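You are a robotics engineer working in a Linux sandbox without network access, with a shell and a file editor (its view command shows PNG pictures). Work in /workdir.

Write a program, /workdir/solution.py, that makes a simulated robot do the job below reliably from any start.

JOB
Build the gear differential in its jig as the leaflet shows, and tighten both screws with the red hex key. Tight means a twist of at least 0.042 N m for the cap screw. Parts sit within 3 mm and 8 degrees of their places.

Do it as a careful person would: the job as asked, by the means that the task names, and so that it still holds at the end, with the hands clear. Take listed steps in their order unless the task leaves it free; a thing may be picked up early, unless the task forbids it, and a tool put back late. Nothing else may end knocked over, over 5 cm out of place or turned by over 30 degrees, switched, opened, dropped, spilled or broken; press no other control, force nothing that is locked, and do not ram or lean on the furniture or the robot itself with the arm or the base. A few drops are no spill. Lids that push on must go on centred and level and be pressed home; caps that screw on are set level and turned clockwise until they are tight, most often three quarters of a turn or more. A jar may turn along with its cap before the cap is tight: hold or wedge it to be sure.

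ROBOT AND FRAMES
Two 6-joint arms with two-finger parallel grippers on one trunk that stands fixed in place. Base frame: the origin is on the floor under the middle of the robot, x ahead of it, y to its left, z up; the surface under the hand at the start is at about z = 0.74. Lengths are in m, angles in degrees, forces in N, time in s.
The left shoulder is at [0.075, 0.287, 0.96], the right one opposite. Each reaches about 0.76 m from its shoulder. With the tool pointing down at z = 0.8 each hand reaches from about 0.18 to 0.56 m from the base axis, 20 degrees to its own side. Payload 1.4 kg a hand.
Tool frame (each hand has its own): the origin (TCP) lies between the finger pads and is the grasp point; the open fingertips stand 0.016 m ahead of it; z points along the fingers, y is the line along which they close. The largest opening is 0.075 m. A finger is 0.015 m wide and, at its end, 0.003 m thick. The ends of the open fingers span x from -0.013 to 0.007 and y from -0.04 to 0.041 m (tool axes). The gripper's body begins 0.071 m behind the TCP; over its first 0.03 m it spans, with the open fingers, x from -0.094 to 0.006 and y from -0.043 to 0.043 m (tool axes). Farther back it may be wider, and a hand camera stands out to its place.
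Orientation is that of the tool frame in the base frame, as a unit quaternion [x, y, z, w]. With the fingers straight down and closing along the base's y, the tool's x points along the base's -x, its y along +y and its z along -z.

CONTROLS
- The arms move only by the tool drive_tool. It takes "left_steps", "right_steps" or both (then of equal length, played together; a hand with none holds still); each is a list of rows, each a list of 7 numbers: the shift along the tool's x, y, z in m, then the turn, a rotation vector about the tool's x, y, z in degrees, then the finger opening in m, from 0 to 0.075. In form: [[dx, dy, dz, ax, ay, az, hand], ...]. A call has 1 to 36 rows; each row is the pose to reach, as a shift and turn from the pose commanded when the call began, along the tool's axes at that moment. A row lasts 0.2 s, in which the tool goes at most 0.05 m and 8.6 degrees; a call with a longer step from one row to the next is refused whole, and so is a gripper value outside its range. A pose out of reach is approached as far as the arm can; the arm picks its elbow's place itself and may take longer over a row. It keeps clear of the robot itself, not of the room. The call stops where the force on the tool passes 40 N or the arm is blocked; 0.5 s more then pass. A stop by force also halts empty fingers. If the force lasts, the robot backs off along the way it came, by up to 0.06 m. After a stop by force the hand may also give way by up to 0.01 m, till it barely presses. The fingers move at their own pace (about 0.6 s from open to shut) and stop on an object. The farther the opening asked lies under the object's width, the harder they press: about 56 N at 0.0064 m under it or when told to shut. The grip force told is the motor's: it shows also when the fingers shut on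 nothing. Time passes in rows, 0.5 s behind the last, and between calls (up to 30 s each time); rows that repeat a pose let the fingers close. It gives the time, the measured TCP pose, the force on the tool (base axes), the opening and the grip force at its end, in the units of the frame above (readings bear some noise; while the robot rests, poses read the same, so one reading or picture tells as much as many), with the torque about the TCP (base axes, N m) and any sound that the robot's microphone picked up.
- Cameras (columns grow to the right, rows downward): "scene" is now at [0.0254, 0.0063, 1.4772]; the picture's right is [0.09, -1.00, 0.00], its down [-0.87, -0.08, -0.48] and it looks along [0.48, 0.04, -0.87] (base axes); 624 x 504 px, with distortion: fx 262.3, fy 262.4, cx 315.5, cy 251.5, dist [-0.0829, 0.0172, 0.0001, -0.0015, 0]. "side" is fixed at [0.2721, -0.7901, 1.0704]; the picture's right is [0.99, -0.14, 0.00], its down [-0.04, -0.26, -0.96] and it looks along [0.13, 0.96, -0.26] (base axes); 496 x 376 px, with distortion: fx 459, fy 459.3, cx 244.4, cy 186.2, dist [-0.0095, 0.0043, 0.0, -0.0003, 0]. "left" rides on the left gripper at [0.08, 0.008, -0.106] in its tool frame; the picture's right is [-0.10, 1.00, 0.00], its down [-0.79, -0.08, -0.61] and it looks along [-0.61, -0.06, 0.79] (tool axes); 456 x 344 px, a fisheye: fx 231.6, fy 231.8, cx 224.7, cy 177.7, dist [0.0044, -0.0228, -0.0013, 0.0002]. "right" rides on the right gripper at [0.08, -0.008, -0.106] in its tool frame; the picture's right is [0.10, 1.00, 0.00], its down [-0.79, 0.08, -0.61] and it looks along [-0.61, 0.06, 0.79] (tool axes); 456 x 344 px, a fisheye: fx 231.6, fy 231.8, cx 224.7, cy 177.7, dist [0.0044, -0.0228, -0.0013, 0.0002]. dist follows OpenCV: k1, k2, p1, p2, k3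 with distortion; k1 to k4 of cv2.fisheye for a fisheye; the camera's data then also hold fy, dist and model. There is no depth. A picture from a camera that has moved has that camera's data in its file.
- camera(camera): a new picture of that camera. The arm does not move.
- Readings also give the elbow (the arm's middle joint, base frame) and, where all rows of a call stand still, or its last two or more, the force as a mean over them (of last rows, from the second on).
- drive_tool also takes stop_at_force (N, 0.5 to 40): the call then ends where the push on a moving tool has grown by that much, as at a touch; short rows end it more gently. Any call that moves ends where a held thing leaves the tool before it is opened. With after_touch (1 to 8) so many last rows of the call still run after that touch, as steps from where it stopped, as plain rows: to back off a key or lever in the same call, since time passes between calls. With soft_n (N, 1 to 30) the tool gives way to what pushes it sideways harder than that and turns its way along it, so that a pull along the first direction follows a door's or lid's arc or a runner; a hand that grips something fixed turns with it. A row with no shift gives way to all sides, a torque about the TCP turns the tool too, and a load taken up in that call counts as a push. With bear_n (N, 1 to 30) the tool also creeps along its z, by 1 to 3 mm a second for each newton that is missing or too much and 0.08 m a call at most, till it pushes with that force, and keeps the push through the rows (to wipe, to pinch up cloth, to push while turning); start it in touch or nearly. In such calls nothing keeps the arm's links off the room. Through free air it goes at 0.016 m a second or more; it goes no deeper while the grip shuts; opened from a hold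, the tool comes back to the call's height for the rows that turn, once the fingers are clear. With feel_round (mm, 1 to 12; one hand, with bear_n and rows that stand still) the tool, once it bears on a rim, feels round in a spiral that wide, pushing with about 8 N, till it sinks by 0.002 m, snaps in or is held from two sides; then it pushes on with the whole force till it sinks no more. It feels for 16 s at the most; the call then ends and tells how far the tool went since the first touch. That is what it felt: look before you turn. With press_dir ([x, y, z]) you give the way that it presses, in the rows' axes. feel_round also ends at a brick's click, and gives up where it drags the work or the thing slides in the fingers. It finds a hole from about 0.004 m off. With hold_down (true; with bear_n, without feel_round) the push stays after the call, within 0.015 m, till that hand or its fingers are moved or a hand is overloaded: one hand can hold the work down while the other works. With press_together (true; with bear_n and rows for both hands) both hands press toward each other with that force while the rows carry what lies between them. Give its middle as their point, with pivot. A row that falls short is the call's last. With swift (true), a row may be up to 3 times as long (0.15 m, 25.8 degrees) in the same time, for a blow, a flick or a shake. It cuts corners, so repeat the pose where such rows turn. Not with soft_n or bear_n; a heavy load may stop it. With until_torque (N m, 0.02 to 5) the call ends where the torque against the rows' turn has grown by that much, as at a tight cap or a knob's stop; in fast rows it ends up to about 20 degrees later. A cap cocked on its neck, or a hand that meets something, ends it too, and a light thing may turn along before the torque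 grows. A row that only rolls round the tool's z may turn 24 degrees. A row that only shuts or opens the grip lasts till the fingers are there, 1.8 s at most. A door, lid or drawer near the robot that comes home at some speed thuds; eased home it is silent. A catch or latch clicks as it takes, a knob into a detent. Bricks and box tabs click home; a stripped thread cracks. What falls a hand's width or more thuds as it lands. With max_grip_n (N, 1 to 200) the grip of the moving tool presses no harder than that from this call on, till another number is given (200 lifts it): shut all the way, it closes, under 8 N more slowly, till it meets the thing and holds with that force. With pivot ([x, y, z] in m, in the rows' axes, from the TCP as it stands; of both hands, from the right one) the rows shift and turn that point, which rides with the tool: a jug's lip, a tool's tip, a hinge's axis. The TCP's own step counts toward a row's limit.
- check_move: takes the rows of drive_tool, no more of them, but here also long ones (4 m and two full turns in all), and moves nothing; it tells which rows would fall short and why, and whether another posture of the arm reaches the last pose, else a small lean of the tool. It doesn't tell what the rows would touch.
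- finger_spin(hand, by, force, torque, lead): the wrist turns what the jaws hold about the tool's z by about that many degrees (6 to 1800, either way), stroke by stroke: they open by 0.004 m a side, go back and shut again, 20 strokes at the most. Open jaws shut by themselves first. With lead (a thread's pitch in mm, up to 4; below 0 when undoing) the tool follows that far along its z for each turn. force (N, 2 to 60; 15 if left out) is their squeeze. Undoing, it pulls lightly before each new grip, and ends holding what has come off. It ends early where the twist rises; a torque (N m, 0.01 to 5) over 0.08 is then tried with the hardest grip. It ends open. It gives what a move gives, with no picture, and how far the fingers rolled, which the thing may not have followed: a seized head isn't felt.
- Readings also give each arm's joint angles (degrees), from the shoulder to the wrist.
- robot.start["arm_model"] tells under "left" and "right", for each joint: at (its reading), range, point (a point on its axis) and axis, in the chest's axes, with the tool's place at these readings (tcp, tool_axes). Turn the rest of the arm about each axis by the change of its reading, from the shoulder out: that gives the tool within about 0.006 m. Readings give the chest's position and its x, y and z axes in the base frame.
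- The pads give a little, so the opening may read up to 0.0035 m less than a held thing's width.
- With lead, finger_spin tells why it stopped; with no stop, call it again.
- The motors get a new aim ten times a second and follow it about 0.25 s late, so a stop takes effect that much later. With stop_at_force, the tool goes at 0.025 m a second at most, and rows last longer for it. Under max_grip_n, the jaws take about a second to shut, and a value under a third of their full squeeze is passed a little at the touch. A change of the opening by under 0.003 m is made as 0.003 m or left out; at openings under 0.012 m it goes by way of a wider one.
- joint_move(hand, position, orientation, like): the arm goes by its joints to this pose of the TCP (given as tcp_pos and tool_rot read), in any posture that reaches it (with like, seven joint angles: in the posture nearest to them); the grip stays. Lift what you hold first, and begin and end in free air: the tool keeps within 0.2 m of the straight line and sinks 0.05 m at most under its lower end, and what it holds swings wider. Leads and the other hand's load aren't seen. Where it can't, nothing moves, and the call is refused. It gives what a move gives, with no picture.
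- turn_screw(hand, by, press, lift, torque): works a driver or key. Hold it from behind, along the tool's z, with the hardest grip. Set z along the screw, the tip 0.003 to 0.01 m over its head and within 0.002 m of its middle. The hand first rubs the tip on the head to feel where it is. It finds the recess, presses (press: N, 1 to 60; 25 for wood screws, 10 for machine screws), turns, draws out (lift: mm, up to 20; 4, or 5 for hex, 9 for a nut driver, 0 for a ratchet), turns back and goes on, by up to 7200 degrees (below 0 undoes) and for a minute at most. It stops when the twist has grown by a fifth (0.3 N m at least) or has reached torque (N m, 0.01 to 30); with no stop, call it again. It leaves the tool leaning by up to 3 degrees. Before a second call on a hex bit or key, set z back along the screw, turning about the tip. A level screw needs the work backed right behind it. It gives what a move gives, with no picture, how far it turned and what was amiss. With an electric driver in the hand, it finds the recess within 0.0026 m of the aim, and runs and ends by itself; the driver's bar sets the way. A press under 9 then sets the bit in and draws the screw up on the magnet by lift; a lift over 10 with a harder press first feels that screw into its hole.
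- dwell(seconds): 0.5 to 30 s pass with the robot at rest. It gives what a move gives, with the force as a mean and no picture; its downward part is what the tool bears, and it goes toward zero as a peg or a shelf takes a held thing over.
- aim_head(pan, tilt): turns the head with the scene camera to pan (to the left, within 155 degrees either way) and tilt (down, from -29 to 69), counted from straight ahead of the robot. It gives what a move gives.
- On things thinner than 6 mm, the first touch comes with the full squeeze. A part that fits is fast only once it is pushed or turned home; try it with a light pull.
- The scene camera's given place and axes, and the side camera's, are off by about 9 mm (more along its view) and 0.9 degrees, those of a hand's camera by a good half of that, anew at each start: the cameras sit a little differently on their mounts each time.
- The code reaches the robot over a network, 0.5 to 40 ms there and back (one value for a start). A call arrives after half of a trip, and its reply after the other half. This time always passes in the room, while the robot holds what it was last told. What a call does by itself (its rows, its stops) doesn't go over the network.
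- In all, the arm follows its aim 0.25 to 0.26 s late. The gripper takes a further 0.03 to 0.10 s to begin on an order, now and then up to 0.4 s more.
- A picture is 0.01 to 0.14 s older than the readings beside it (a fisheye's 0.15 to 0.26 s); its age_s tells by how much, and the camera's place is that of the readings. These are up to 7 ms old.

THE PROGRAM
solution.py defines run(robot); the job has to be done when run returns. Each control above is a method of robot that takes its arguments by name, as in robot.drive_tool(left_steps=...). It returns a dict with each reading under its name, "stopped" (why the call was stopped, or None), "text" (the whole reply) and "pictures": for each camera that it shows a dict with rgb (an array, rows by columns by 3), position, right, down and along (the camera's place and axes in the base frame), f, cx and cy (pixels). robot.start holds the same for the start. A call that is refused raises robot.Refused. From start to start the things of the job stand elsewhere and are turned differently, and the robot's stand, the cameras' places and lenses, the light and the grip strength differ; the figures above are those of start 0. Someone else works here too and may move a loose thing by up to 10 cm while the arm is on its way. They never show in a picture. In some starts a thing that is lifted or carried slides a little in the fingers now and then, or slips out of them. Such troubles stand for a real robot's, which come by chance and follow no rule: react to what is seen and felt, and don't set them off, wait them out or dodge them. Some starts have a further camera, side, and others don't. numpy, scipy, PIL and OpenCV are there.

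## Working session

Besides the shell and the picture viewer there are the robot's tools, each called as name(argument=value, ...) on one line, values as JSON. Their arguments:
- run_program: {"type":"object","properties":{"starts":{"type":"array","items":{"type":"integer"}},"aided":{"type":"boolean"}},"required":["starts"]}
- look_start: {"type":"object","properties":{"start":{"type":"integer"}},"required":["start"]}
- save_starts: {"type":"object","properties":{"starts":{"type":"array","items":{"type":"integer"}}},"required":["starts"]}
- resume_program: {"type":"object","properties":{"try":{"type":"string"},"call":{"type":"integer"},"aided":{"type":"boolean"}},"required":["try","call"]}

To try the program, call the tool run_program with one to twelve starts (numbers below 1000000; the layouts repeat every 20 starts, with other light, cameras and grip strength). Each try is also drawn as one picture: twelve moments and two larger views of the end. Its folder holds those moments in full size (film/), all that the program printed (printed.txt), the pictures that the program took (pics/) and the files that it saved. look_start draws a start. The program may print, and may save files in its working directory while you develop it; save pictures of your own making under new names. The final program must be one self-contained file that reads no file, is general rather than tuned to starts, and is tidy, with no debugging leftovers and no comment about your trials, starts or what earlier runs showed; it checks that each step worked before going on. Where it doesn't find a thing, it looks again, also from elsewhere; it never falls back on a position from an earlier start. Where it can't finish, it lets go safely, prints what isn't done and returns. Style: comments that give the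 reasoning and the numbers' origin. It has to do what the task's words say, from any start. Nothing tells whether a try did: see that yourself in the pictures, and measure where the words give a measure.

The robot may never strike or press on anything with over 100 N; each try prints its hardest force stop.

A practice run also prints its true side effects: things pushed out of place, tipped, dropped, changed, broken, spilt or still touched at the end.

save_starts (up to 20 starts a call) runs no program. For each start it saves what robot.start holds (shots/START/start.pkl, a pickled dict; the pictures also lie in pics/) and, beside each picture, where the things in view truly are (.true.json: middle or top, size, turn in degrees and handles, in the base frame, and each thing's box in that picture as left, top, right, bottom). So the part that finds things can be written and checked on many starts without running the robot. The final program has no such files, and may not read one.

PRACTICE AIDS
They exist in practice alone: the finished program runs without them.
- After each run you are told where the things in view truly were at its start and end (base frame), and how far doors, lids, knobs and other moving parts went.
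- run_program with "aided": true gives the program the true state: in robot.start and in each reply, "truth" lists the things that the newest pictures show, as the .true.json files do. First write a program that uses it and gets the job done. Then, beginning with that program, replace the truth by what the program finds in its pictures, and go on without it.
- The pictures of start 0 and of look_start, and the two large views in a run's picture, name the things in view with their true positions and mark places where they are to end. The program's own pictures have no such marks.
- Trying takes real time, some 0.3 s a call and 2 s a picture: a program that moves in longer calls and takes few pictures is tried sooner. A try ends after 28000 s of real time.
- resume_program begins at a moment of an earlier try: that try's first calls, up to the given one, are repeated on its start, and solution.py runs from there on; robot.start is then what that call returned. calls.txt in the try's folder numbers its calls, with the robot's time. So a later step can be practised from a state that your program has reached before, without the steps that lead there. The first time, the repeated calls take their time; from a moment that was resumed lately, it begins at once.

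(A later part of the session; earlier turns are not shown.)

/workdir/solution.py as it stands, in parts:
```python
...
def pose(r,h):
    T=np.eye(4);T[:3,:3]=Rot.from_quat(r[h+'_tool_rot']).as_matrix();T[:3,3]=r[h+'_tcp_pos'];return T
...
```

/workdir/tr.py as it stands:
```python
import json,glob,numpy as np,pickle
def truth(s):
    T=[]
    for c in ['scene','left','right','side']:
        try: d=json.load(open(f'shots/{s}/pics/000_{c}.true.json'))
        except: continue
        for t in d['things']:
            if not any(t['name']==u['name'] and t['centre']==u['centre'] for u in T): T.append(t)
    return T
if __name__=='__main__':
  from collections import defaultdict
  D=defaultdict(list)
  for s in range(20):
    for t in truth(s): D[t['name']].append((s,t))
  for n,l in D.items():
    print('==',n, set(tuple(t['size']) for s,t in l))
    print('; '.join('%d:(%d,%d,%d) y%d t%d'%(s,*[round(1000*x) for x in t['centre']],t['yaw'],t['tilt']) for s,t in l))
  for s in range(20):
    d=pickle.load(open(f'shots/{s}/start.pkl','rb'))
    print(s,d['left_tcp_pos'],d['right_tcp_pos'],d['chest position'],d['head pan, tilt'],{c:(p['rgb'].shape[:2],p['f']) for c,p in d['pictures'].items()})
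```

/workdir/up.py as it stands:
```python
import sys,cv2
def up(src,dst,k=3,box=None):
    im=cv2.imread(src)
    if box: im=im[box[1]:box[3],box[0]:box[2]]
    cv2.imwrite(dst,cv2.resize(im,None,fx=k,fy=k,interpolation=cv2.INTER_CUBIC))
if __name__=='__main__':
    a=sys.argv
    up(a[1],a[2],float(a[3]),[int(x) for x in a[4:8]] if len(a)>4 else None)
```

run_program(starts=[0], aided=true)

```text
start 0: the program ran to its end; ended at 48 s after 51 calls; force stops 0; side effects: none; picture: runs/004_start0/film.png
truly, at the start (base frame, m): differential case middle [0.248, 0.132, 0.762], turned 120.0 degrees; sun gear middle [0.38, 0.352, 0.759], turned 91.0 degrees; planet cross middle [0.464, 0.134, 0.751], turned -44.0 degrees; sun gear middle [0.418, 0.265, 0.767], turned -86.0 degrees; gasket middle [0.289, -0.126, 0.758], turned -90.0 degrees; ring gear middle [0.464, -0.109, 0.75], turned -40.0 degrees; hub bearing middle [0.276, -0.196, 0.76], turned -90.0 degrees; drive cup middle [0.322, 0.218, 0.759], turned -171.0 degrees; cap screw middle [0.391, -0.162, 0.757], turned 123.0 degrees; cap screw middle [0.303, -0.295, 0.749], turned -140.0 degrees; red hex key middle [0.389, -0.218, 0.795], turned -90.0 degrees; flange board middle [0.334, -0.171, 0.762], turned -90.0 degrees; differential jig middle [0.355, 0.02, 0.761], turned -90.0 degrees; gear board middle [0.366, 0.206, 0.759], turned -86.0 degrees; differential leaflet middle [0.668, -0.021, 0.873], turned -77.0 degrees
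truly, at the end (base frame, m): differential case middle [0.248, 0.132, 0.762], turned 120.0 degrees; sun gear middle [0.38, 0.352, 0.759], turned 91.0 degrees; planet cross middle [0.464, 0.134, 0.751], turned -44.0 degrees; sun gear middle [0.418, 0.265, 0.767], turned -86.0 degrees; gasket middle [0.289, -0.126, 0.758], turned -90.0 degrees; ring gear middle [0.464, -0.109, 0.75], turned -40.0 degrees; hub bearing middle [0.276, -0.196, 0.76], turned -90.0 degrees; drive cup middle [0.322, 0.218, 0.759], turned -171.0 degrees; cap screw middle [0.391, -0.163, 0.757], turned 123.0 degrees; cap screw middle [0.303, -0.295, 0.749], turned -140.0 degrees; red hex key middle [0.389, -0.219, 0.795], turned -90.0 degrees; flange board middle [0.334, -0.171, 0.762], turned -90.0 degrees; gear board middle [0.366, 0.206, 0.759], turned -86.0 degrees; differential jig middle [0.355, 0.02, 0.761], turned -90.0 degrees
.83] err [-78.5 -31.8  17.3] [ 0.57 -0.34  6.19] None [] t 15.4 real 0.55
cam right 0.6059424877166748
go right [ 0.32 -0.16  0.88] err [-89.6 -20.1   9. ] [ 0.11 -1.03  7.57] None [] t 17.4 real 0.79
cam right 0.713447093963623
go right [ 0.3  -0.15  0.81] err [-97.2 -27.8  14.6] [1.15 0.69 5.84] None [] t 18.6 real 0.44
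cam right 0.49079132080078125
go right [ 0.32 -0.12  0.88] err [-86.  -26.3   0.8] [ 0.   -1.03  6.07] None [] t 19.8 real 0.45
go right [ 0.47 -0.1   0.88] err [-88.8 -40.9  10.9] [-0.23 -1.83  6.99] None [] t 21.6 real 0.67
go right [ 0.47 -0.1   0.8 ] err [-88.6 -39.9  21.6] [-0.23 -0.57  6.65] None [] t 22.7 real 0.57
cam right 0.906102180480957
go right [ 0.47 -0.1   0.9 ] err [-88.5 -39.1  -2.1] [-0.11  0.    6.65] None [] t 24.1 real 0.81
go right [ 0.3  -0.3   0.95] err [-101.9  -19.8   11.3] [ 0.34 -1.49  8.26] None [] t 26.5 real 0.98
go left [0.27 0.13 0.88] err [-5.2  6.2  1.7] [-0.11  1.15  1.6 ] None [] t 28.6 real 0.91
go left [0.27 0.13 0.83] err [-2.6  2.1  7.5] [0.   1.03 0.34] None [] t 29.6 real 0.65
cam left 0.5773546695709229
go left [0.27 0.13 0.88] err [ 2.5 -1.4 -7.1] [ 0.8  -0.23  0.34] None [] t 30.6 real 0.4
go left [0.33 0.22 0.88] err [-2.  -3.2 -0.5] [ 0.46 -0.46 -1.38] None [] t 31.9 real 0.58
go left [0.33 0.22 0.82] err [-1.4 -1.4  7.6] [ 0.34  0.46 -0.34] None [] t 33.0 real 0.45
cam left 0.5611147880554199
go left [0.33 0.22 0.88] err [ 0.8 -2.  -8.6] [ 0.46  0.   -0.23] None [] t 34.2 real 0.46
go left [0.39 0.35 0.88] err [-0.3 -2.5  0.9] [-0.   -1.03 -1.26] None [] t 35.8 real 0.82
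go left [0.39 0.35 0.82] err [-0.4 -0.4  8.9] [ 0.23  0.23 -0.34] None [] t 36.9 real 0.48
cam left 0.532595157623291
go left [0.39 0.35 0.88] err [ 1.  -0.5 -9.6] [ 0.23  0.23 -0.34] None [] t 38.1 real 0.44
go left [0.43  0.265 0.88 ] err [0.7 2.6 2.8] [ 0.34 -1.03  1.26] None [] t 39.5 real 0.53
go left [0.43  0.265 0.83 ] err [-2.   1.1  9.2] [0.23 0.46 0.34] None [] t 40.4 real 0.62
cam left 0.5079772472381592
go left [0.43  0.265 0.88 ] err [ -0.2   0.8 -14.4] [0.23 0.69 0.34] None [] t 41.4 real 0.39
go left [0.47  0.134 0.88 ] err [4.1 0.4 4.6] [ 1.03 -1.72  1.15] None [] t 42.9 real 0.6
go left [0.47  0.134 0.8  ] err [-1.4  0.2 12.1] [0.34 0.34 0.46] None [] t 44.1 real 0.45
cam left 0.5327706336975098
go left [0.47  0.134 0.88 ] err [  3.1  -1.6 -15.4] [0.34 0.34 0.46] None [] t 45.3 real 0.46
go left [0.3  0.45 0.96] err [ 1.6 -2.1 -7.5] [ 0.34  0.8  -1.49] None [] t 48.4 real 1.31
cam scene 0.5931200981140137
```

```bash
cd /workdir; ls runs/004_start0 runs/004_start0/pics | head -90 | tr '\n' ' '; sed -n 20,45p runs/004_start0/printed.txt | cut -c1-900; head -c 1500 runs/004_start0/calls.txt; cat > mont.py <<'E'
import sys,cv2,numpy as np,os
def mont(files,dst,k=1.5,cols=3,box=None):
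    T=[]
    for f in files:
        im=cv2.imread(f) if isinstance(f,str) else f
        if box: im=im[box[1]:box[3],box[0]:box[2]]
        im=cv2.resize(im,None,fx=k,fy=k,interpolation=cv2.INTER_CUBIC)
        if isinstance(f,str): cv2.putText(im,os.path.basename(f)[:-4],(3,14),0,0.5,(255,0,255),1)
        T.append(im)
    H=max(t.shape[0] for t in T);W=max(t.shape[1] for t in T)
    T=[np.pad(t,((0,H-t.shape[0]),(0,W-t.shape[1]),(0,0))) for t in T]
    cols=min(cols,len(T))
    while len(T)%cols: T.append(np.zeros_like(T[0]))
    cv2.imwrite(dst,np.vstack([np.hstack(T[i:i+cols]) for i in range(0,len(T),cols)]))
if __name__=='__main__':
    mont(sys.argv[4:],sys.argv[1],float(sys.argv[2]),int(sys.argv[3]))
E
python3 mont.py view/a.png 1 4 $(ls runs/004_start0/pics/*right.png | tail -n +2)
```

```text
runs/004_start0: calls.txt film film.png pics printed.txt solution.py  runs/004_start0/pics: 000_left.json 000_left.png 000_right.json 000_right.png 000_scene.json 000_scene.png 000_side.json 000_side.png 003_right.json 003_right.png 006_right.json 006_right.png 008_right.json 008_right.png 010_right.json 010_right.png 012_right.json 012_right.png 015_right.json 015_right.png 017_right.json 017_right.png 019_right.json 019_right.png 021_right.json 021_right.png 024_right.json 024_right.png 026_right.json 026_right.png 031_right.json 031_right.png 037_left.json 037_left.png 041_left.json 041_left.png 046_left.json 046_left.png 051_left.json 051_left.png 055_left.json 055_left.png 059_scene.json 059_scene.png left joints allow a turn about the tool's z of: [110.0, -130.0]
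chest position: [-0.0, -0.0001, 0.96]
chest axes: [[1.0, 0.0, 0.0], [0.0, 1.0, 0.0], [0.0, 0.0, 1.0]]
head pan, tilt: [5.1, 61.0] dict_keys(['stopped', 'text', 't', 'left_tcp_pos', 'left_tool_rot', 'left_ft_force', 'left_wrist_torque', 'left_opening', 'left_grip_force', 'left_joint angles', 'left_elbow', 'right_tcp_pos', 'right_tool_rot', 'right_ft_force', 'right_wrist_torque', 'right_opening', 'right_grip_force', 'right_joint angles', 'right_elbow', "left joints allow a turn about the tool's z of", 'chest position', 'chest axes', 'head pan, tilt', 'truth', 'pictures'])
go right [ 0.42 -0.05  0.97] err [-9.  -4.2  0.6] [-0.67  2.04 -0.91] None [] t 4.1 real 0.68
cam right 0.9378678798675537
taken dict_keys(['stopped', 'text', 'taken', 'truth', 'pictures']) [{'name': 'differential case', 'centre': [0.248, 0.132, 0.762], 'size': [0.054, 0.054, 0.044], 'yaw': 120.0, 'tilt': 0, 'foot_top_z': [0.74, 0.784]}, {'name': 'sun gear', 'centre': [0.38, 0.352, 0.759], 'size': [0.028, 0.028, 0.038], 'yaw': 91.0, 'tilt': 0, 'foot_top_z': [0.74, 0.778]}, {'name': 'planet cross', 'centre': [0.464, 0.134, 0.751], 'size': [0.049, 0.049, 0.015], 'yaw': -44.0, 'tilt': 25, 'foot_top_z': [0.73, 0.772]}, {'name': 'sun gear', 'centre': [0.418, 0.265, 0.767], 'size': [0.028, 0.028, 0.038], 'yaw': -86.0, 'tilt': 180, 'foot_top_z': [0.748, 0.786]}, {'name': 'gasket', 'cent
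go right [0.5692 0.06   0.95  ] err [-65.  -49.3  18.4] [ 1.91 -3.11  7.33] None [] t 5.5 real 0.55
cam right 0.7081542015075684
go right [ 0.589 -0.03   0.95 ] err [-86.5 -56.1  -1.4] [4.35 2.05 6.57] None [] t 6.9 real 0.54
cam right 0.5946080684661865
go right [ 0.6088 -0.12    0.95  ] err [-94.9 -56.9   0.4] [3.84 1.74 6.79] None [] t 8.3 real 0.54
cam right 0.5556552410125732
go right [ 0.563 -0.13   0.87 ] err [-100.8  -58.2   -0.8] [3.55 3.52 5.84] None [] t 9.7 real 0.55
cam right 0.5984506607055664
go right [ 0.5432 -0.04    0.87  ] err [-83.3 -50.   13. ] [ 1.5  -0.8   5.02] None [] t 11.1 real 0.56
cam right 0.7469387054443359
go right [0.5234 0.05   0.87  ] err [-71.9 -47.7  15.3] [ 1.12 -1.1   5.32] None [] t 12.5 real 0.55
cam right 0.5167372226715088
go right [0.36 0.02 0.9 ] err [-66.1 -30.3   3.3] [ 0.57 -1.38  5.16] None [] t 14.2 real 0.68
cam right 0.5149474143981934
go right [0.37 0.02 0.83] err [-78.5 -31.8  17.3] [ 0.57 -0.34  6.19] None [] t 15.4 real 0.55
cam right 0.6059424877166748
go right [ 0.32 -0.16  0.88] err [-89.6 -20.1   9. ] [ 0.11 -1.03  7.57] None [] t 17.4 real 0.79
cam right 0.713447093963623
go right [ 0.3  -0.15  0.81] err [-97.2 -27.8  14.6] [1.15 0.69 5.84] None [] t 18.6 real 0.44
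1 2.4 s drive_tool
2 4.1 s drive_tool
3 4.2 s camera
4 5.5 s drive_tool
5 5.5 s camera
6 6.9 s drive_tool
7 6.9 s camera
8 8.3 s drive_tool
9 8.3 s camera
10 9.7 s drive_tool
11 9.7 s camera
12 11.1 s drive_tool
13 11.1 s camera
14 12.5 s drive_tool
15 12.5 s camera
16 14.2 s drive_tool
17 14.3 s camera
18 15.4 s drive_tool
19 15.5 s camera
20 17.4 s drive_tool
21 17.5 s camera
22 18.6 s drive_tool
23 18.7 s camera
24 19.8 s drive_tool
25 21.6 s drive_tool
26 22.7 s drive_tool
27 22.8 s camera
28 24.1 s drive_tool
29 26.5 s drive_tool
30 28.6 s drive_tool
31 29.6 s drive_tool
32 29.6 s camera
33 30.6 s drive_tool
34 31.9 s drive_tool
35 33.0 s drive_tool
36 33.1 s camera
37 34.2 s drive_tool
38 35.8 s drive_tool
39 36.9 s drive_tool
40 37.0 s camera
41 38.1 s drive_tool
42 39.5 s drive_tool
43 40.4 s drive_tool
44 40.4 s camera
45 41.4 s drive_tool
46 42.9 s drive_tool
47 44.1 s drive_tool
48 44.1 s camera
49 45.3 s drive_tool
50 48.4 s drive_tool
51 48.5 s camera
```

View /workdir/view/a.png

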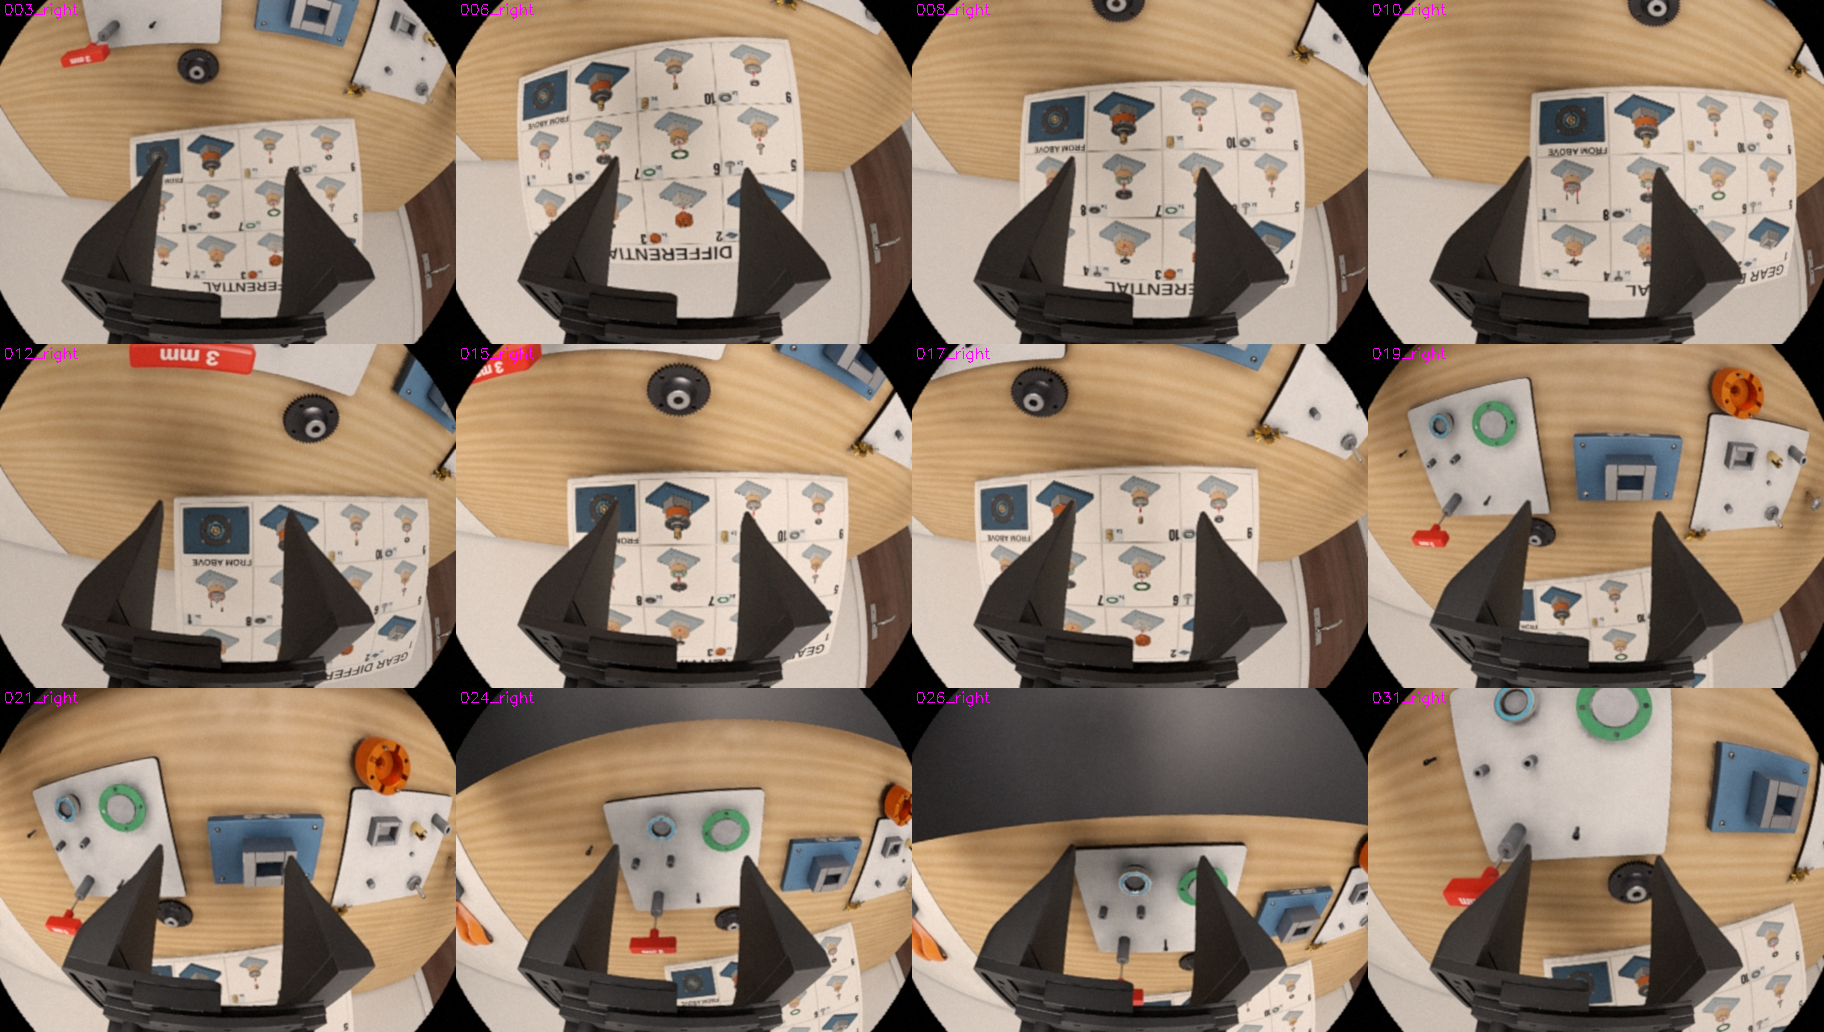

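```bash
cd /workdir; python3 - <<'E'
import cv2,numpy as np
from mont import mont
P='runs/004_start0/pics/'
a=cv2.imread(P+'006_right.png')[30:270,50:360][::-1,::-1].copy()
b=cv2.imread(P+'012_right.png')[140:300,160:370][::-1,::-1].copy()
c=cv2.imread(P+'010_right.png')[80:320,150:440][::-1,::-1].copy()
d=cv2.imread(P+'008_right.png')[70:310,100:400][::-1,::-1].copy()
mont([a,cv2.resize(b,None,fx=1.45,fy=1.45,interpolation=cv2.INTER_CUBIC),c,d],'view/a.png',3,2)
mont([P+f'{n:03d}_left.png' for n in (37,41,46,51,55)],'view/b.png',2,3,box=(70,0,390,260))
E
```

```text
(no output)
```

View /workdir/view/a.png

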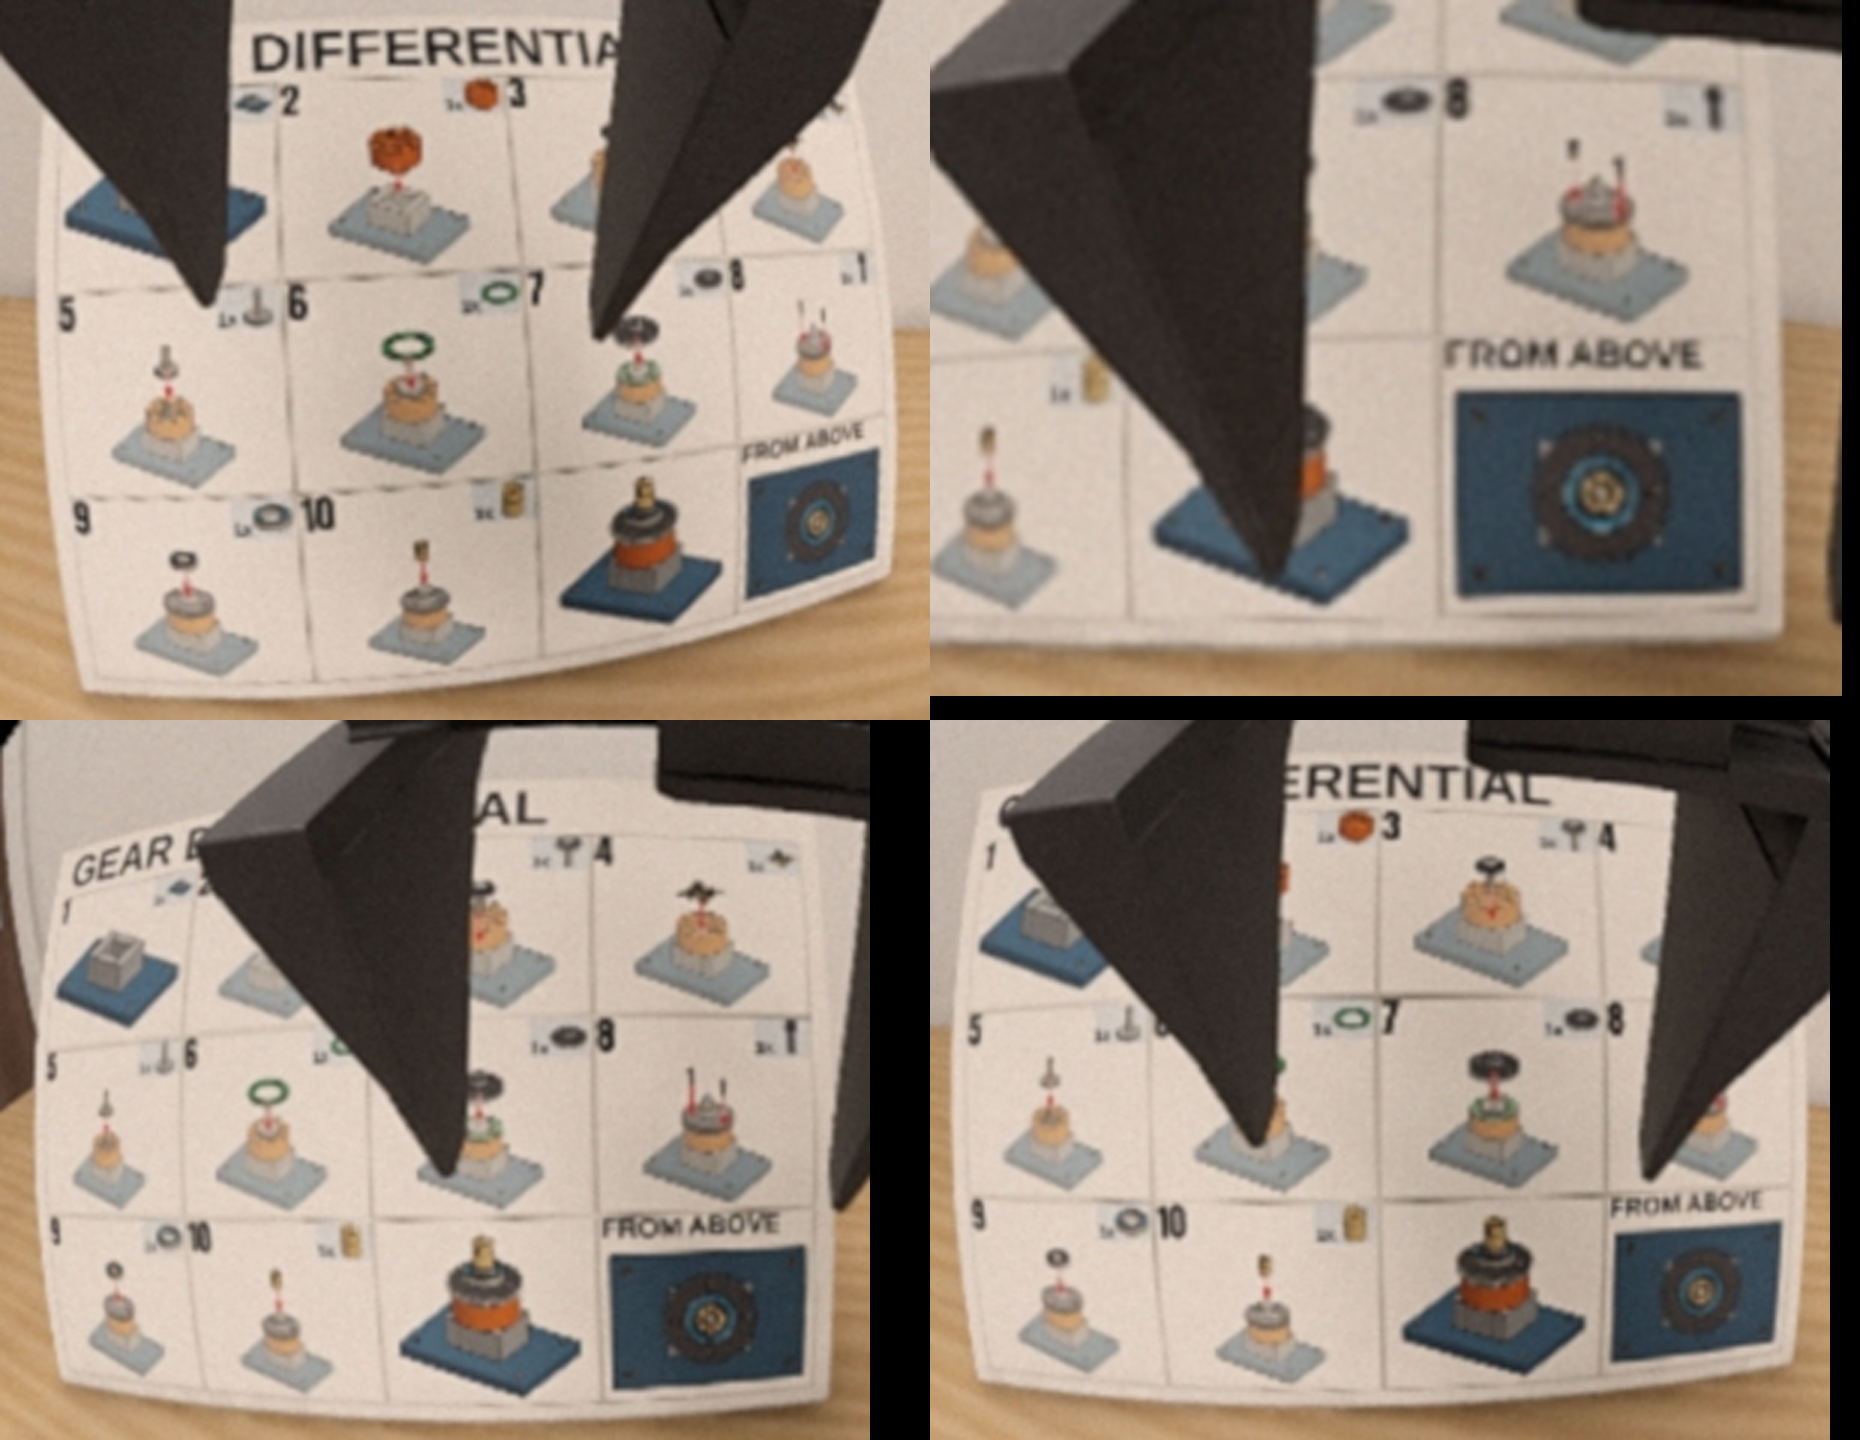

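View /workdir/view/b.png

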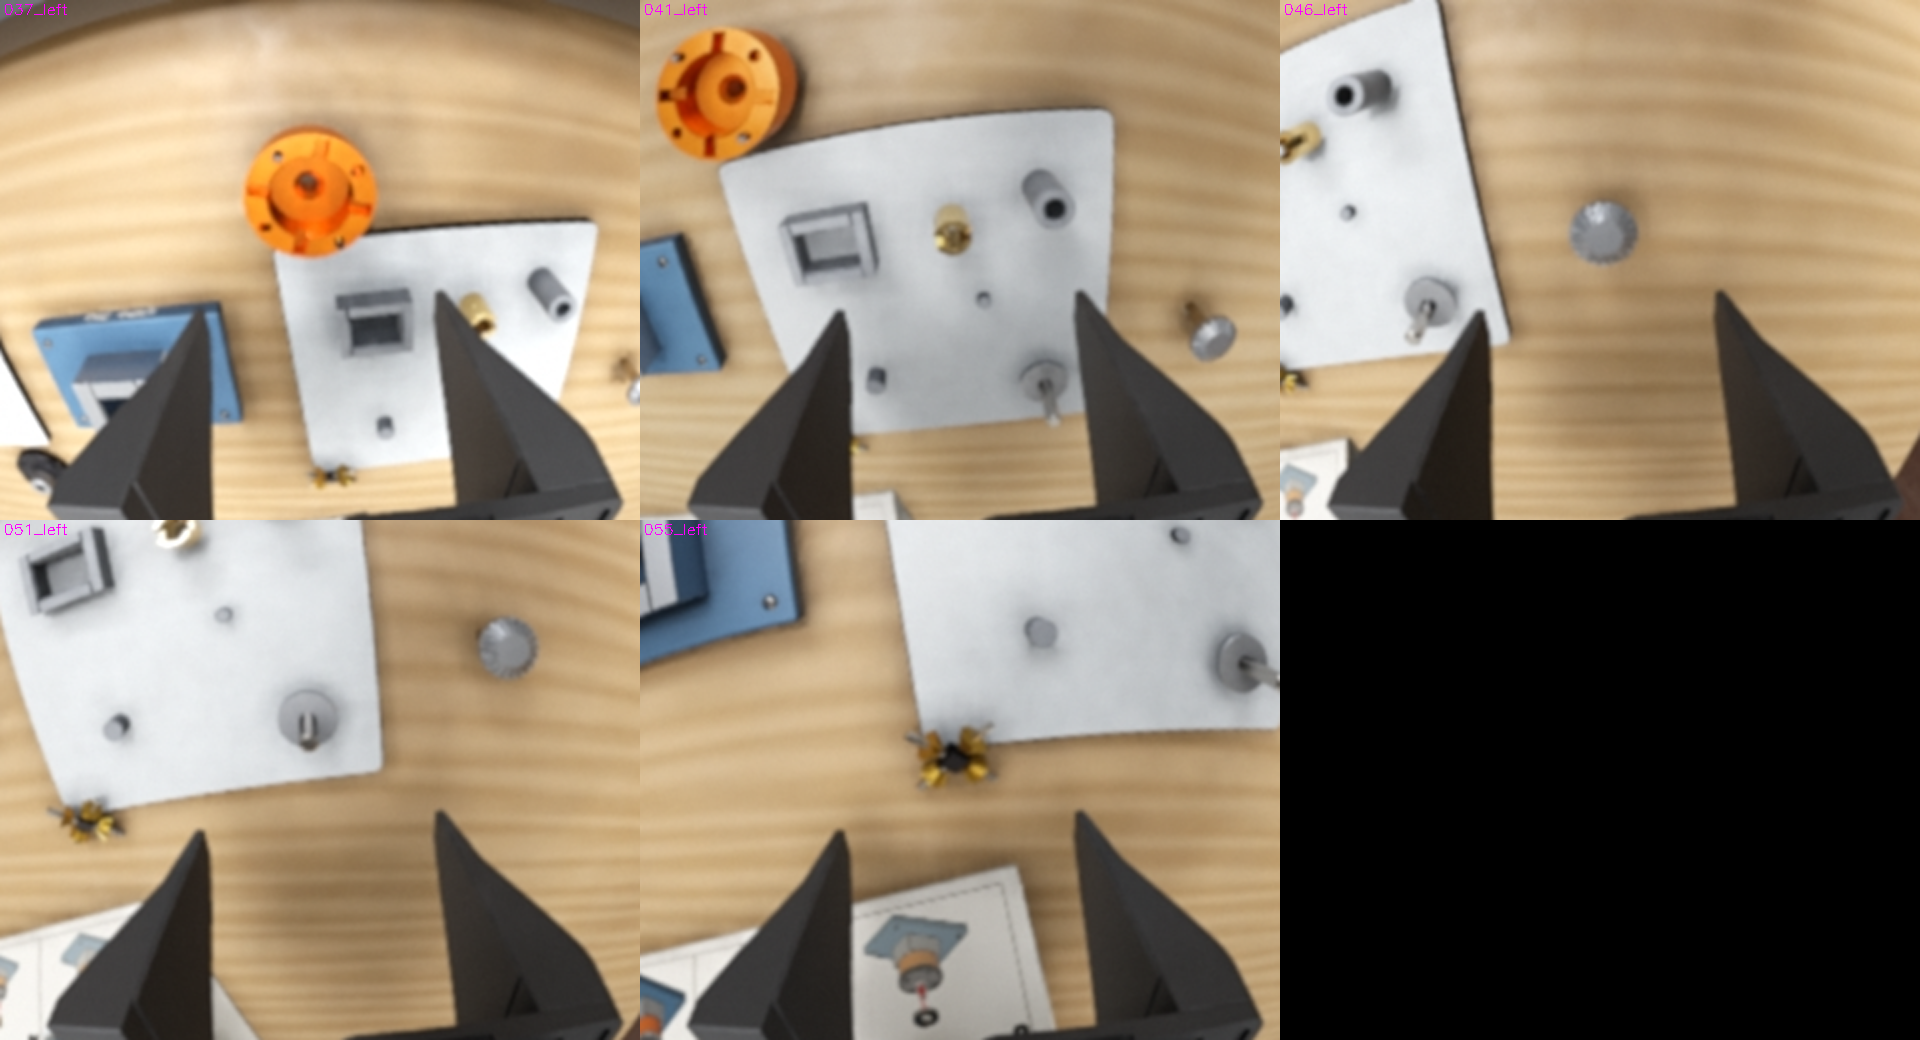

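```bash
cd /workdir; mkdir -p src
python3 - <<'E'
import pickle,numpy as np,cv2
np.set_printoptions(precision=4,suppress=True)
for s in range(20):
    d=pickle.load(open(f'shots/{s}/start.pkl','rb'))
    o=[]
    for c in('left','right','scene'):
        g=cv2.cvtColor(d['pictures'][c]['rgb'],cv2.COLOR_RGB2GRAY).astype(np.float32)
        def gm(g):
            return np.hypot(cv2.Sobel(g,-1,1,0),cv2.Sobel(g,-1,0,1))[60:280,80:380]
        a=gm(g);b=gm(cv2.GaussianBlur(g,(0,0),1.5));m=b>np.percentile(b,99)
        r=np.percentile(a[m]/b[m],70)
        o.append('%s blur %.2f mean %d'%(c,1.5/np.sqrt(r*r-1),g.mean()))
    out=[]
    for h in('left','right'):
        m=d['arm_model'][h];P=np.array(m['point']);A=np.array(m['axis']);R=np.array(m['tool_axes']).T;t=np.array(m['tcp'])
        # wrist point
        u=np.linalg.lstsq(np.c_[A[5],-A[6]],P[6]-P[5],rcond=None)[0];W=P[5]+u[0]*A[5]
        out.append(np.r_[np.linalg.norm((P[1]-P[0])[:2]),np.linalg.norm(P[3]-P[1]),np.linalg.norm(P[4]-P[3]),np.linalg.norm(W-P[4]),R.T@(t-W),(W-P[0])@A[1]])
    print(s,o,out[0] if s<4 else '',out[1] if s<4 else '', d['pictures']['left']['dist'] if s<4 else '')
E
```

```text
0 ['left blur 1.36 mean 126', 'right blur 1.02 mean 143', 'scene blur 0.83 mean 165'] [0.02   0.264  0.2522 0.074  0.044  0.     0.1664 0.    ] [ 0.02    0.264   0.2522  0.0741  0.044  -0.0001  0.1662  0.    ] [ 0.0044 -0.0228 -0.0013  0.0002]
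1 ['left blur 1.22 mean 108', 'right blur 1.18 mean 135', 'scene blur 0.76 mean 122'] [ 0.02    0.264   0.2523  0.074   0.044   0.0001  0.1663 -0.    ] [ 0.02    0.264   0.2522  0.074   0.044  -0.      0.1663  0.    ] [ 0.0044 -0.0228 -0.0013  0.0002]
2 ['left blur 1.16 mean 150', 'right blur 0.98 mean 148', 'scene blur 0.77 mean 144'] [ 0.02    0.264   0.2522  0.074   0.044   0.      0.1663 -0.    ] [ 0.02    0.264   0.2523  0.074   0.044  -0.0001  0.1663  0.    ] [ 0.0044 -0.0228 -0.0013  0.0002]
3 ['left blur 1.16 mean 148', 'right blur 0.99 mean 144', 'scene blur 0.82 mean 138'] [ 0.02    0.264   0.2522  0.074   0.044  -0.0001  0.1663  0.    ] [ 0.02    0.264   0.2522  0.074   0.044   0.      0.1663 -0.    ] [ 0.0044 -0.0228 -0.0013  0.0002]
4 ['left blur 1.02 mean 143', 'right blur 1.14 mean 134', 'scene blur 0.87 mean 149']   
5 ['left blur 0.99 mean 133', 'right blur 1.35 mean 150', 'scene blur 0.78 mean 157']   
6 ['left blur 1.20 mean 148', 'right blur 0.81 mean 135', 'scene blur 0.88 mean 151']   
7 ['left blur 0.90 mean 153', 'right blur 0.82 mean 155', 'scene blur 0.85 mean 150']   
8 ['left blur 0.97 mean 129', 'right blur 0.99 mean 151', 'scene blur 0.71 mean 147']   
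9 ['left blur 0.91 mean 132', 'right blur 1.18 mean 163', 'scene blur 0.85 mean 138']   
10 ['left blur 0.88 mean 153', 'right blur 0.98 mean 141', 'scene blur 0.86 mean 160']   
11 ['left blur 0.99 mean 132', 'right blur 1.13 mean 155', 'scene blur 0.81 mean 157']   
12 ['left blur 0.95 mean 122', 'right blur 1.10 mean 143', 'scene blur 0.90 mean 157']   
13 ['left blur 0.97 mean 138', 'right blur 1.04 mean 142', 'scene blur 0.86 mean 141']   
14 ['left blur 0.85 mean 135', 'right blur 1.00 mean 144', 'scene blur 0.84 mean 161']   
15 ['left blur 1.17 mean 135', 'right blur 0.84 mean 131', 'scene blur 0.72 mean 135']   
16 ['left blur 1.02 mean 140', 'right blur 1.02 mean 150', 'scene blur 0.72 mean 146']   
17 ['left blur 0.92 mean 165', 'right blur 1.35 mean 132', 'scene blur 0.90 mean 151']   
18 ['left blur 1.07 mean 135', 'right blur 0.96 mean 160', 'scene blur 0.87 mean 147']   
19 ['left blur 0.98 mean 141', 'right blur 0.95 mean 127', 'scene blur 0.72 mean 147']   
```

```bash
cd /workdir; df -h . | tail -1; cat > src/a_base.py <<'E'
import math
import numpy as np
import cv2
from scipy.spatial.transform import Rotation

RAD = math.pi / 180
X, Y, Z = np.eye(3)
norm = np.linalg.norm


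def unit(v):
    v = np.asarray(v, float)
    return v / (norm(v, axis=-1, keepdims=True) + 1e-12)


def rot(v):
    """Rotation matrix of a rotation vector in radians."""
    return cv2.Rodrigues(np.asarray(v, float))[0]


def rotvec(R):
    return Rotation.from_matrix(R[:3, :3]).as_rotvec()


def frame(p=(0, 0, 0), R=None):
    T = np.eye(4)
    T[:3, 3] = p
    if R is not None:
        T[:3, :3] = R
    return T


def inv(T):
    return frame(-T[:3, :3].T @ T[:3, 3], T[:3, :3].T)


def apply(T, pts):
    return np.asarray(pts, float) @ T[:3, :3].T + T[:3, 3]


def rx(a):
    c, s = math.cos(a), math.sin(a)
    return np.array([[1, 0, 0], [0, c, -s], [0, s, c]])


def ry(a):
    c, s = math.cos(a), math.sin(a)
    return np.array([[c, 0, s], [0, 1, 0], [-s, 0, c]])


def rz(a):
    c, s = math.cos(a), math.sin(a)
    return np.array([[c, -s, 0], [s, c, 0], [0, 0, 1]])


def wrap(a, period=2 * math.pi):
    return (a + period / 2) % period - period / 2


def nudge(T, d):
    """T shifted by d[:3] and turned about its own origin by d[3:], in the outer axes."""
    return frame(T[:3, 3] + d[:3], rot(d[3:6]) @ T[:3, :3])


def gap(A, B):
    """The d for which nudge(B, d) is A."""
    return np.r_[A[:3, 3] - B[:3, 3], rotvec(A[:3, :3] @ B[:3, :3].T)]


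class Chain:
    """Kinematics of one arm, with the link lengths taken from the robot's arm model.

    Joint vectors are in radians and mirrored for the left arm, so both arms share one set of
    formulas: azimuth, shoulder, elbow, wrist pitch, wrist swing (0 is straight) and roll.
    """

    def __init__(self, start, hand):
        m = start["arm_model"][hand]
        P, A = np.array(m["point"]), np.array(m["axis"])
        self.sign = np.array([1, 1, 1, 1, 1, 1] if A[0][2] > 0 else [-1, 1, 1, 1, -1, -1], float)
        self.base = np.array([P[0][0], P[0][1], P[1][2]]) + np.round(start["chest position"], 3)
        wrist = P[5] + A[5] * np.linalg.lstsq(np.c_[A[5], -A[6]], P[6] - P[5], rcond=None)[0][0]
        self.l = np.round([norm((P[1] - P[0])[:2]), norm(P[3] - P[1]), norm(P[4] - P[3]), norm(wrist - P[4])], 4)
        self.tip = np.array(m["tool_axes"]) @ (np.array(m["tcp"]) - wrist)
        fore = P[4] - P[3]
        self.crank = (m["at"][1] + m["at"][3]) * RAD - math.atan2(norm(fore[:2]), fore[2])
        ends = np.array([self.joints(e) for e in np.array(m["range"]).T])
        self.lo, self.hi = ends.min(0), ends.max(0)

    def joints(self, reading):
        q = np.array(reading, float)[[0, 1, 3, 4, 5, 6]]
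        q[4] -= 90
        return q * self.sign * RAD

    def reading(self, q):
        q = q / self.sign / RAD
        return [q[0], q[1], 0.0, q[2], q[3], q[4] + 90, q[5]]

    def links(self, q):
        """The tool's frame, and a point on and the direction of each joint's axis."""
        R1 = rz(q[0])
        out, side = R1[:, 0], R1[:, 1]
        pts = [self.base, self.base + self.l[0] * out]
        for length, a in zip(self.l[1:], (q[1], q[1] + q[2] - self.crank, q[1] + q[2] + q[3])):
            pts.append(pts[-1] + length * (math.sin(a) * out + math.cos(a) * Z))
        R4 = R1 @ ry(q[1] + q[2] + q[3])
        R = R4 @ rx(q[4]) @ rz(q[5])
        return (frame(pts[4] + R @ self.tip, R), np.array(pts + [pts[4]]),
                np.array([Z, side, side, side, R4[:, 0], R[:, 2]]))

    def fk(self, q):
        return self.links(q)[0]

    def jacobian(self, q):
        T, pts, axes = self.links(q)
        return np.vstack([np.cross(axes, T[:3, 3] - pts).T, axes.T])

    def ik(self, T):
        """Elbow-up joints for the tool frame T (limits unchecked), or None beyond the arm's length."""
        R = T[:3, :3]
        w = T[:3, 3] - R @ self.tip - self.base
        az = math.atan2(w[1], w[0])
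        S = rz(-az) @ R
        swing = -math.asin(max(-1, min(1, S[1, 2])))
        pitch = math.atan2(S[0, 2], S[2, 2]) % (2 * math.pi)
        roll = math.atan2(S[1, 0], S[1, 1])
        u = math.hypot(w[0], w[1]) - self.l[0] - self.l[3] * math.sin(pitch)
        v = w[2] - self.l[3] * math.cos(pitch)
        a, b = self.l[1:3]
        c = (u * u + v * v - a * a - b * b) / (2 * a * b)
        if abs(c) >= 1:
            return None
        bend = math.acos(c)
        q2 = math.atan2(u, v) - math.atan2(b * math.sin(bend), a + b * c)
        q3 = bend + self.crank
        return np.array([az, q2, q3, pitch - q2 - q3, swing, roll])
E
cat > src/dev.py <<'E'
import pickle as _pk, time as _tm
class Rec:
    """dev only: logs calls"""
    def __init__(s,robot):
        s.r=robot;s.start=robot.start;s.Refused=robot.Refused;s.f=open('log.pkl','wb');s.n=0;s.tag=None
        s.put('start',{},robot.start)
    def put(s,name,k,r):
        r=dict(r)
        if r.get('pictures'): r['pictures']={c:{**p,'rgb':cv2.imencode('.png',p['rgb'])[1]} for c,p in r['pictures'].items()}
        _pk.dump((name,k,r,s.tag),s.f);s.f.flush()
    def __getattr__(s,name):
        def f(**k):
            r=getattr(s.r,name)(**k);s.n+=1;s.put(name,k,r);return r
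        return f
def load_log(d):
    L=[];f=open(d+'/log.pkl','rb')
    while True:
        try: e=_pk.load(f)
        except EOFError: break
        for p in (e[2].get('pictures') or {}).values(): p['rgb']=cv2.imdecode(p['rgb'],1)
        L.append(e)
    return L
def rpose(r,h): return frame(r[h+'_tcp_pos'],Rotation.from_quat(r[h+'_tool_rot']).as_matrix())
def down(p,yaw=0,pitch=0,side=0): return frame(p,rz(yaw*RAD)@rx(side*RAD)@ry((180-pitch)*RAD))
E
cat > exp1.py <<'E'
def run(robot):
    np.set_printoptions(precision=2,suppress=True,linewidth=150)
    robot=Rec(robot);C={h:Chain(robot.start,h) for h in('left','right')}
    cmd={}
    def jm(h,T):
        t0=_tm.time()
        r=robot.joint_move(hand=h,position=T[:3,3].tolist(),orientation=Rotation.from_matrix(T[:3,:3]).as_quat().tolist())
        cmd[h]=T;print('jm',r['t'],_tm.time()-t0,(C[h].joints(r[h+'_joint angles'])-C[h].ik(T))/RAD,r['stopped']);return r
    def go(h,q,hold=0):
        T=C[h].fk(q);D=inv(cmd[h])@T;rv=rotvec(D)/RAD
        n=int(max(norm(D[:3,3])/0.02,norm(rv)/5))+1
        rows=[[*(D[:3,3]*min(1,(i+1)/n)),*(rv*min(1,(i+1)/n)),0.075] for i in range(n+hold)]
        robot.tag=q.copy()
        r=robot.drive_tool(**{h+'_steps':np.array(rows).tolist()});cmd[h]=T
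        return r
    jm('left',down([0.3,0.4,0.96]))
    h='right';T=down([0.355,0.02,0.86],20);q0=C[h].ik(T);print(q0/RAD)
    r=jm(h,T);print(r['text'])
    r=robot.check_move(right_steps=[[0,0,0,0,0,0,0.075],[-0.3,0,0,0,0,0,0.075]]);print(r)
    for j in range(6):
        print('joint',j)
        for d in (4,4.3,4.3,3.5,3,2.5,2,1.5,1,0.5,0,-0.3,-4,-3,-2,-1,0):
            q=q0.copy();q[j]+=d*RAD
            r=go(h,q);qm=C[h].joints(r[h+'_joint angles'])
            print(d,(qm-q)/RAD,(C[h].ik(rpose(r,h))-q0)/RAD,r[h+'_ft_force'])
            if d in(4,2,0,-4,-2): robot.camera(camera=h)
    for i in range(3):
        jm(h,nudge(T,np.array([0.003*i,0,0,0,0,0])))
E
cat src/a_base.py src/dev.py exp1.py > solution.py
```

```text
/dev/vda        252G  1.5G   80G   2% /
```

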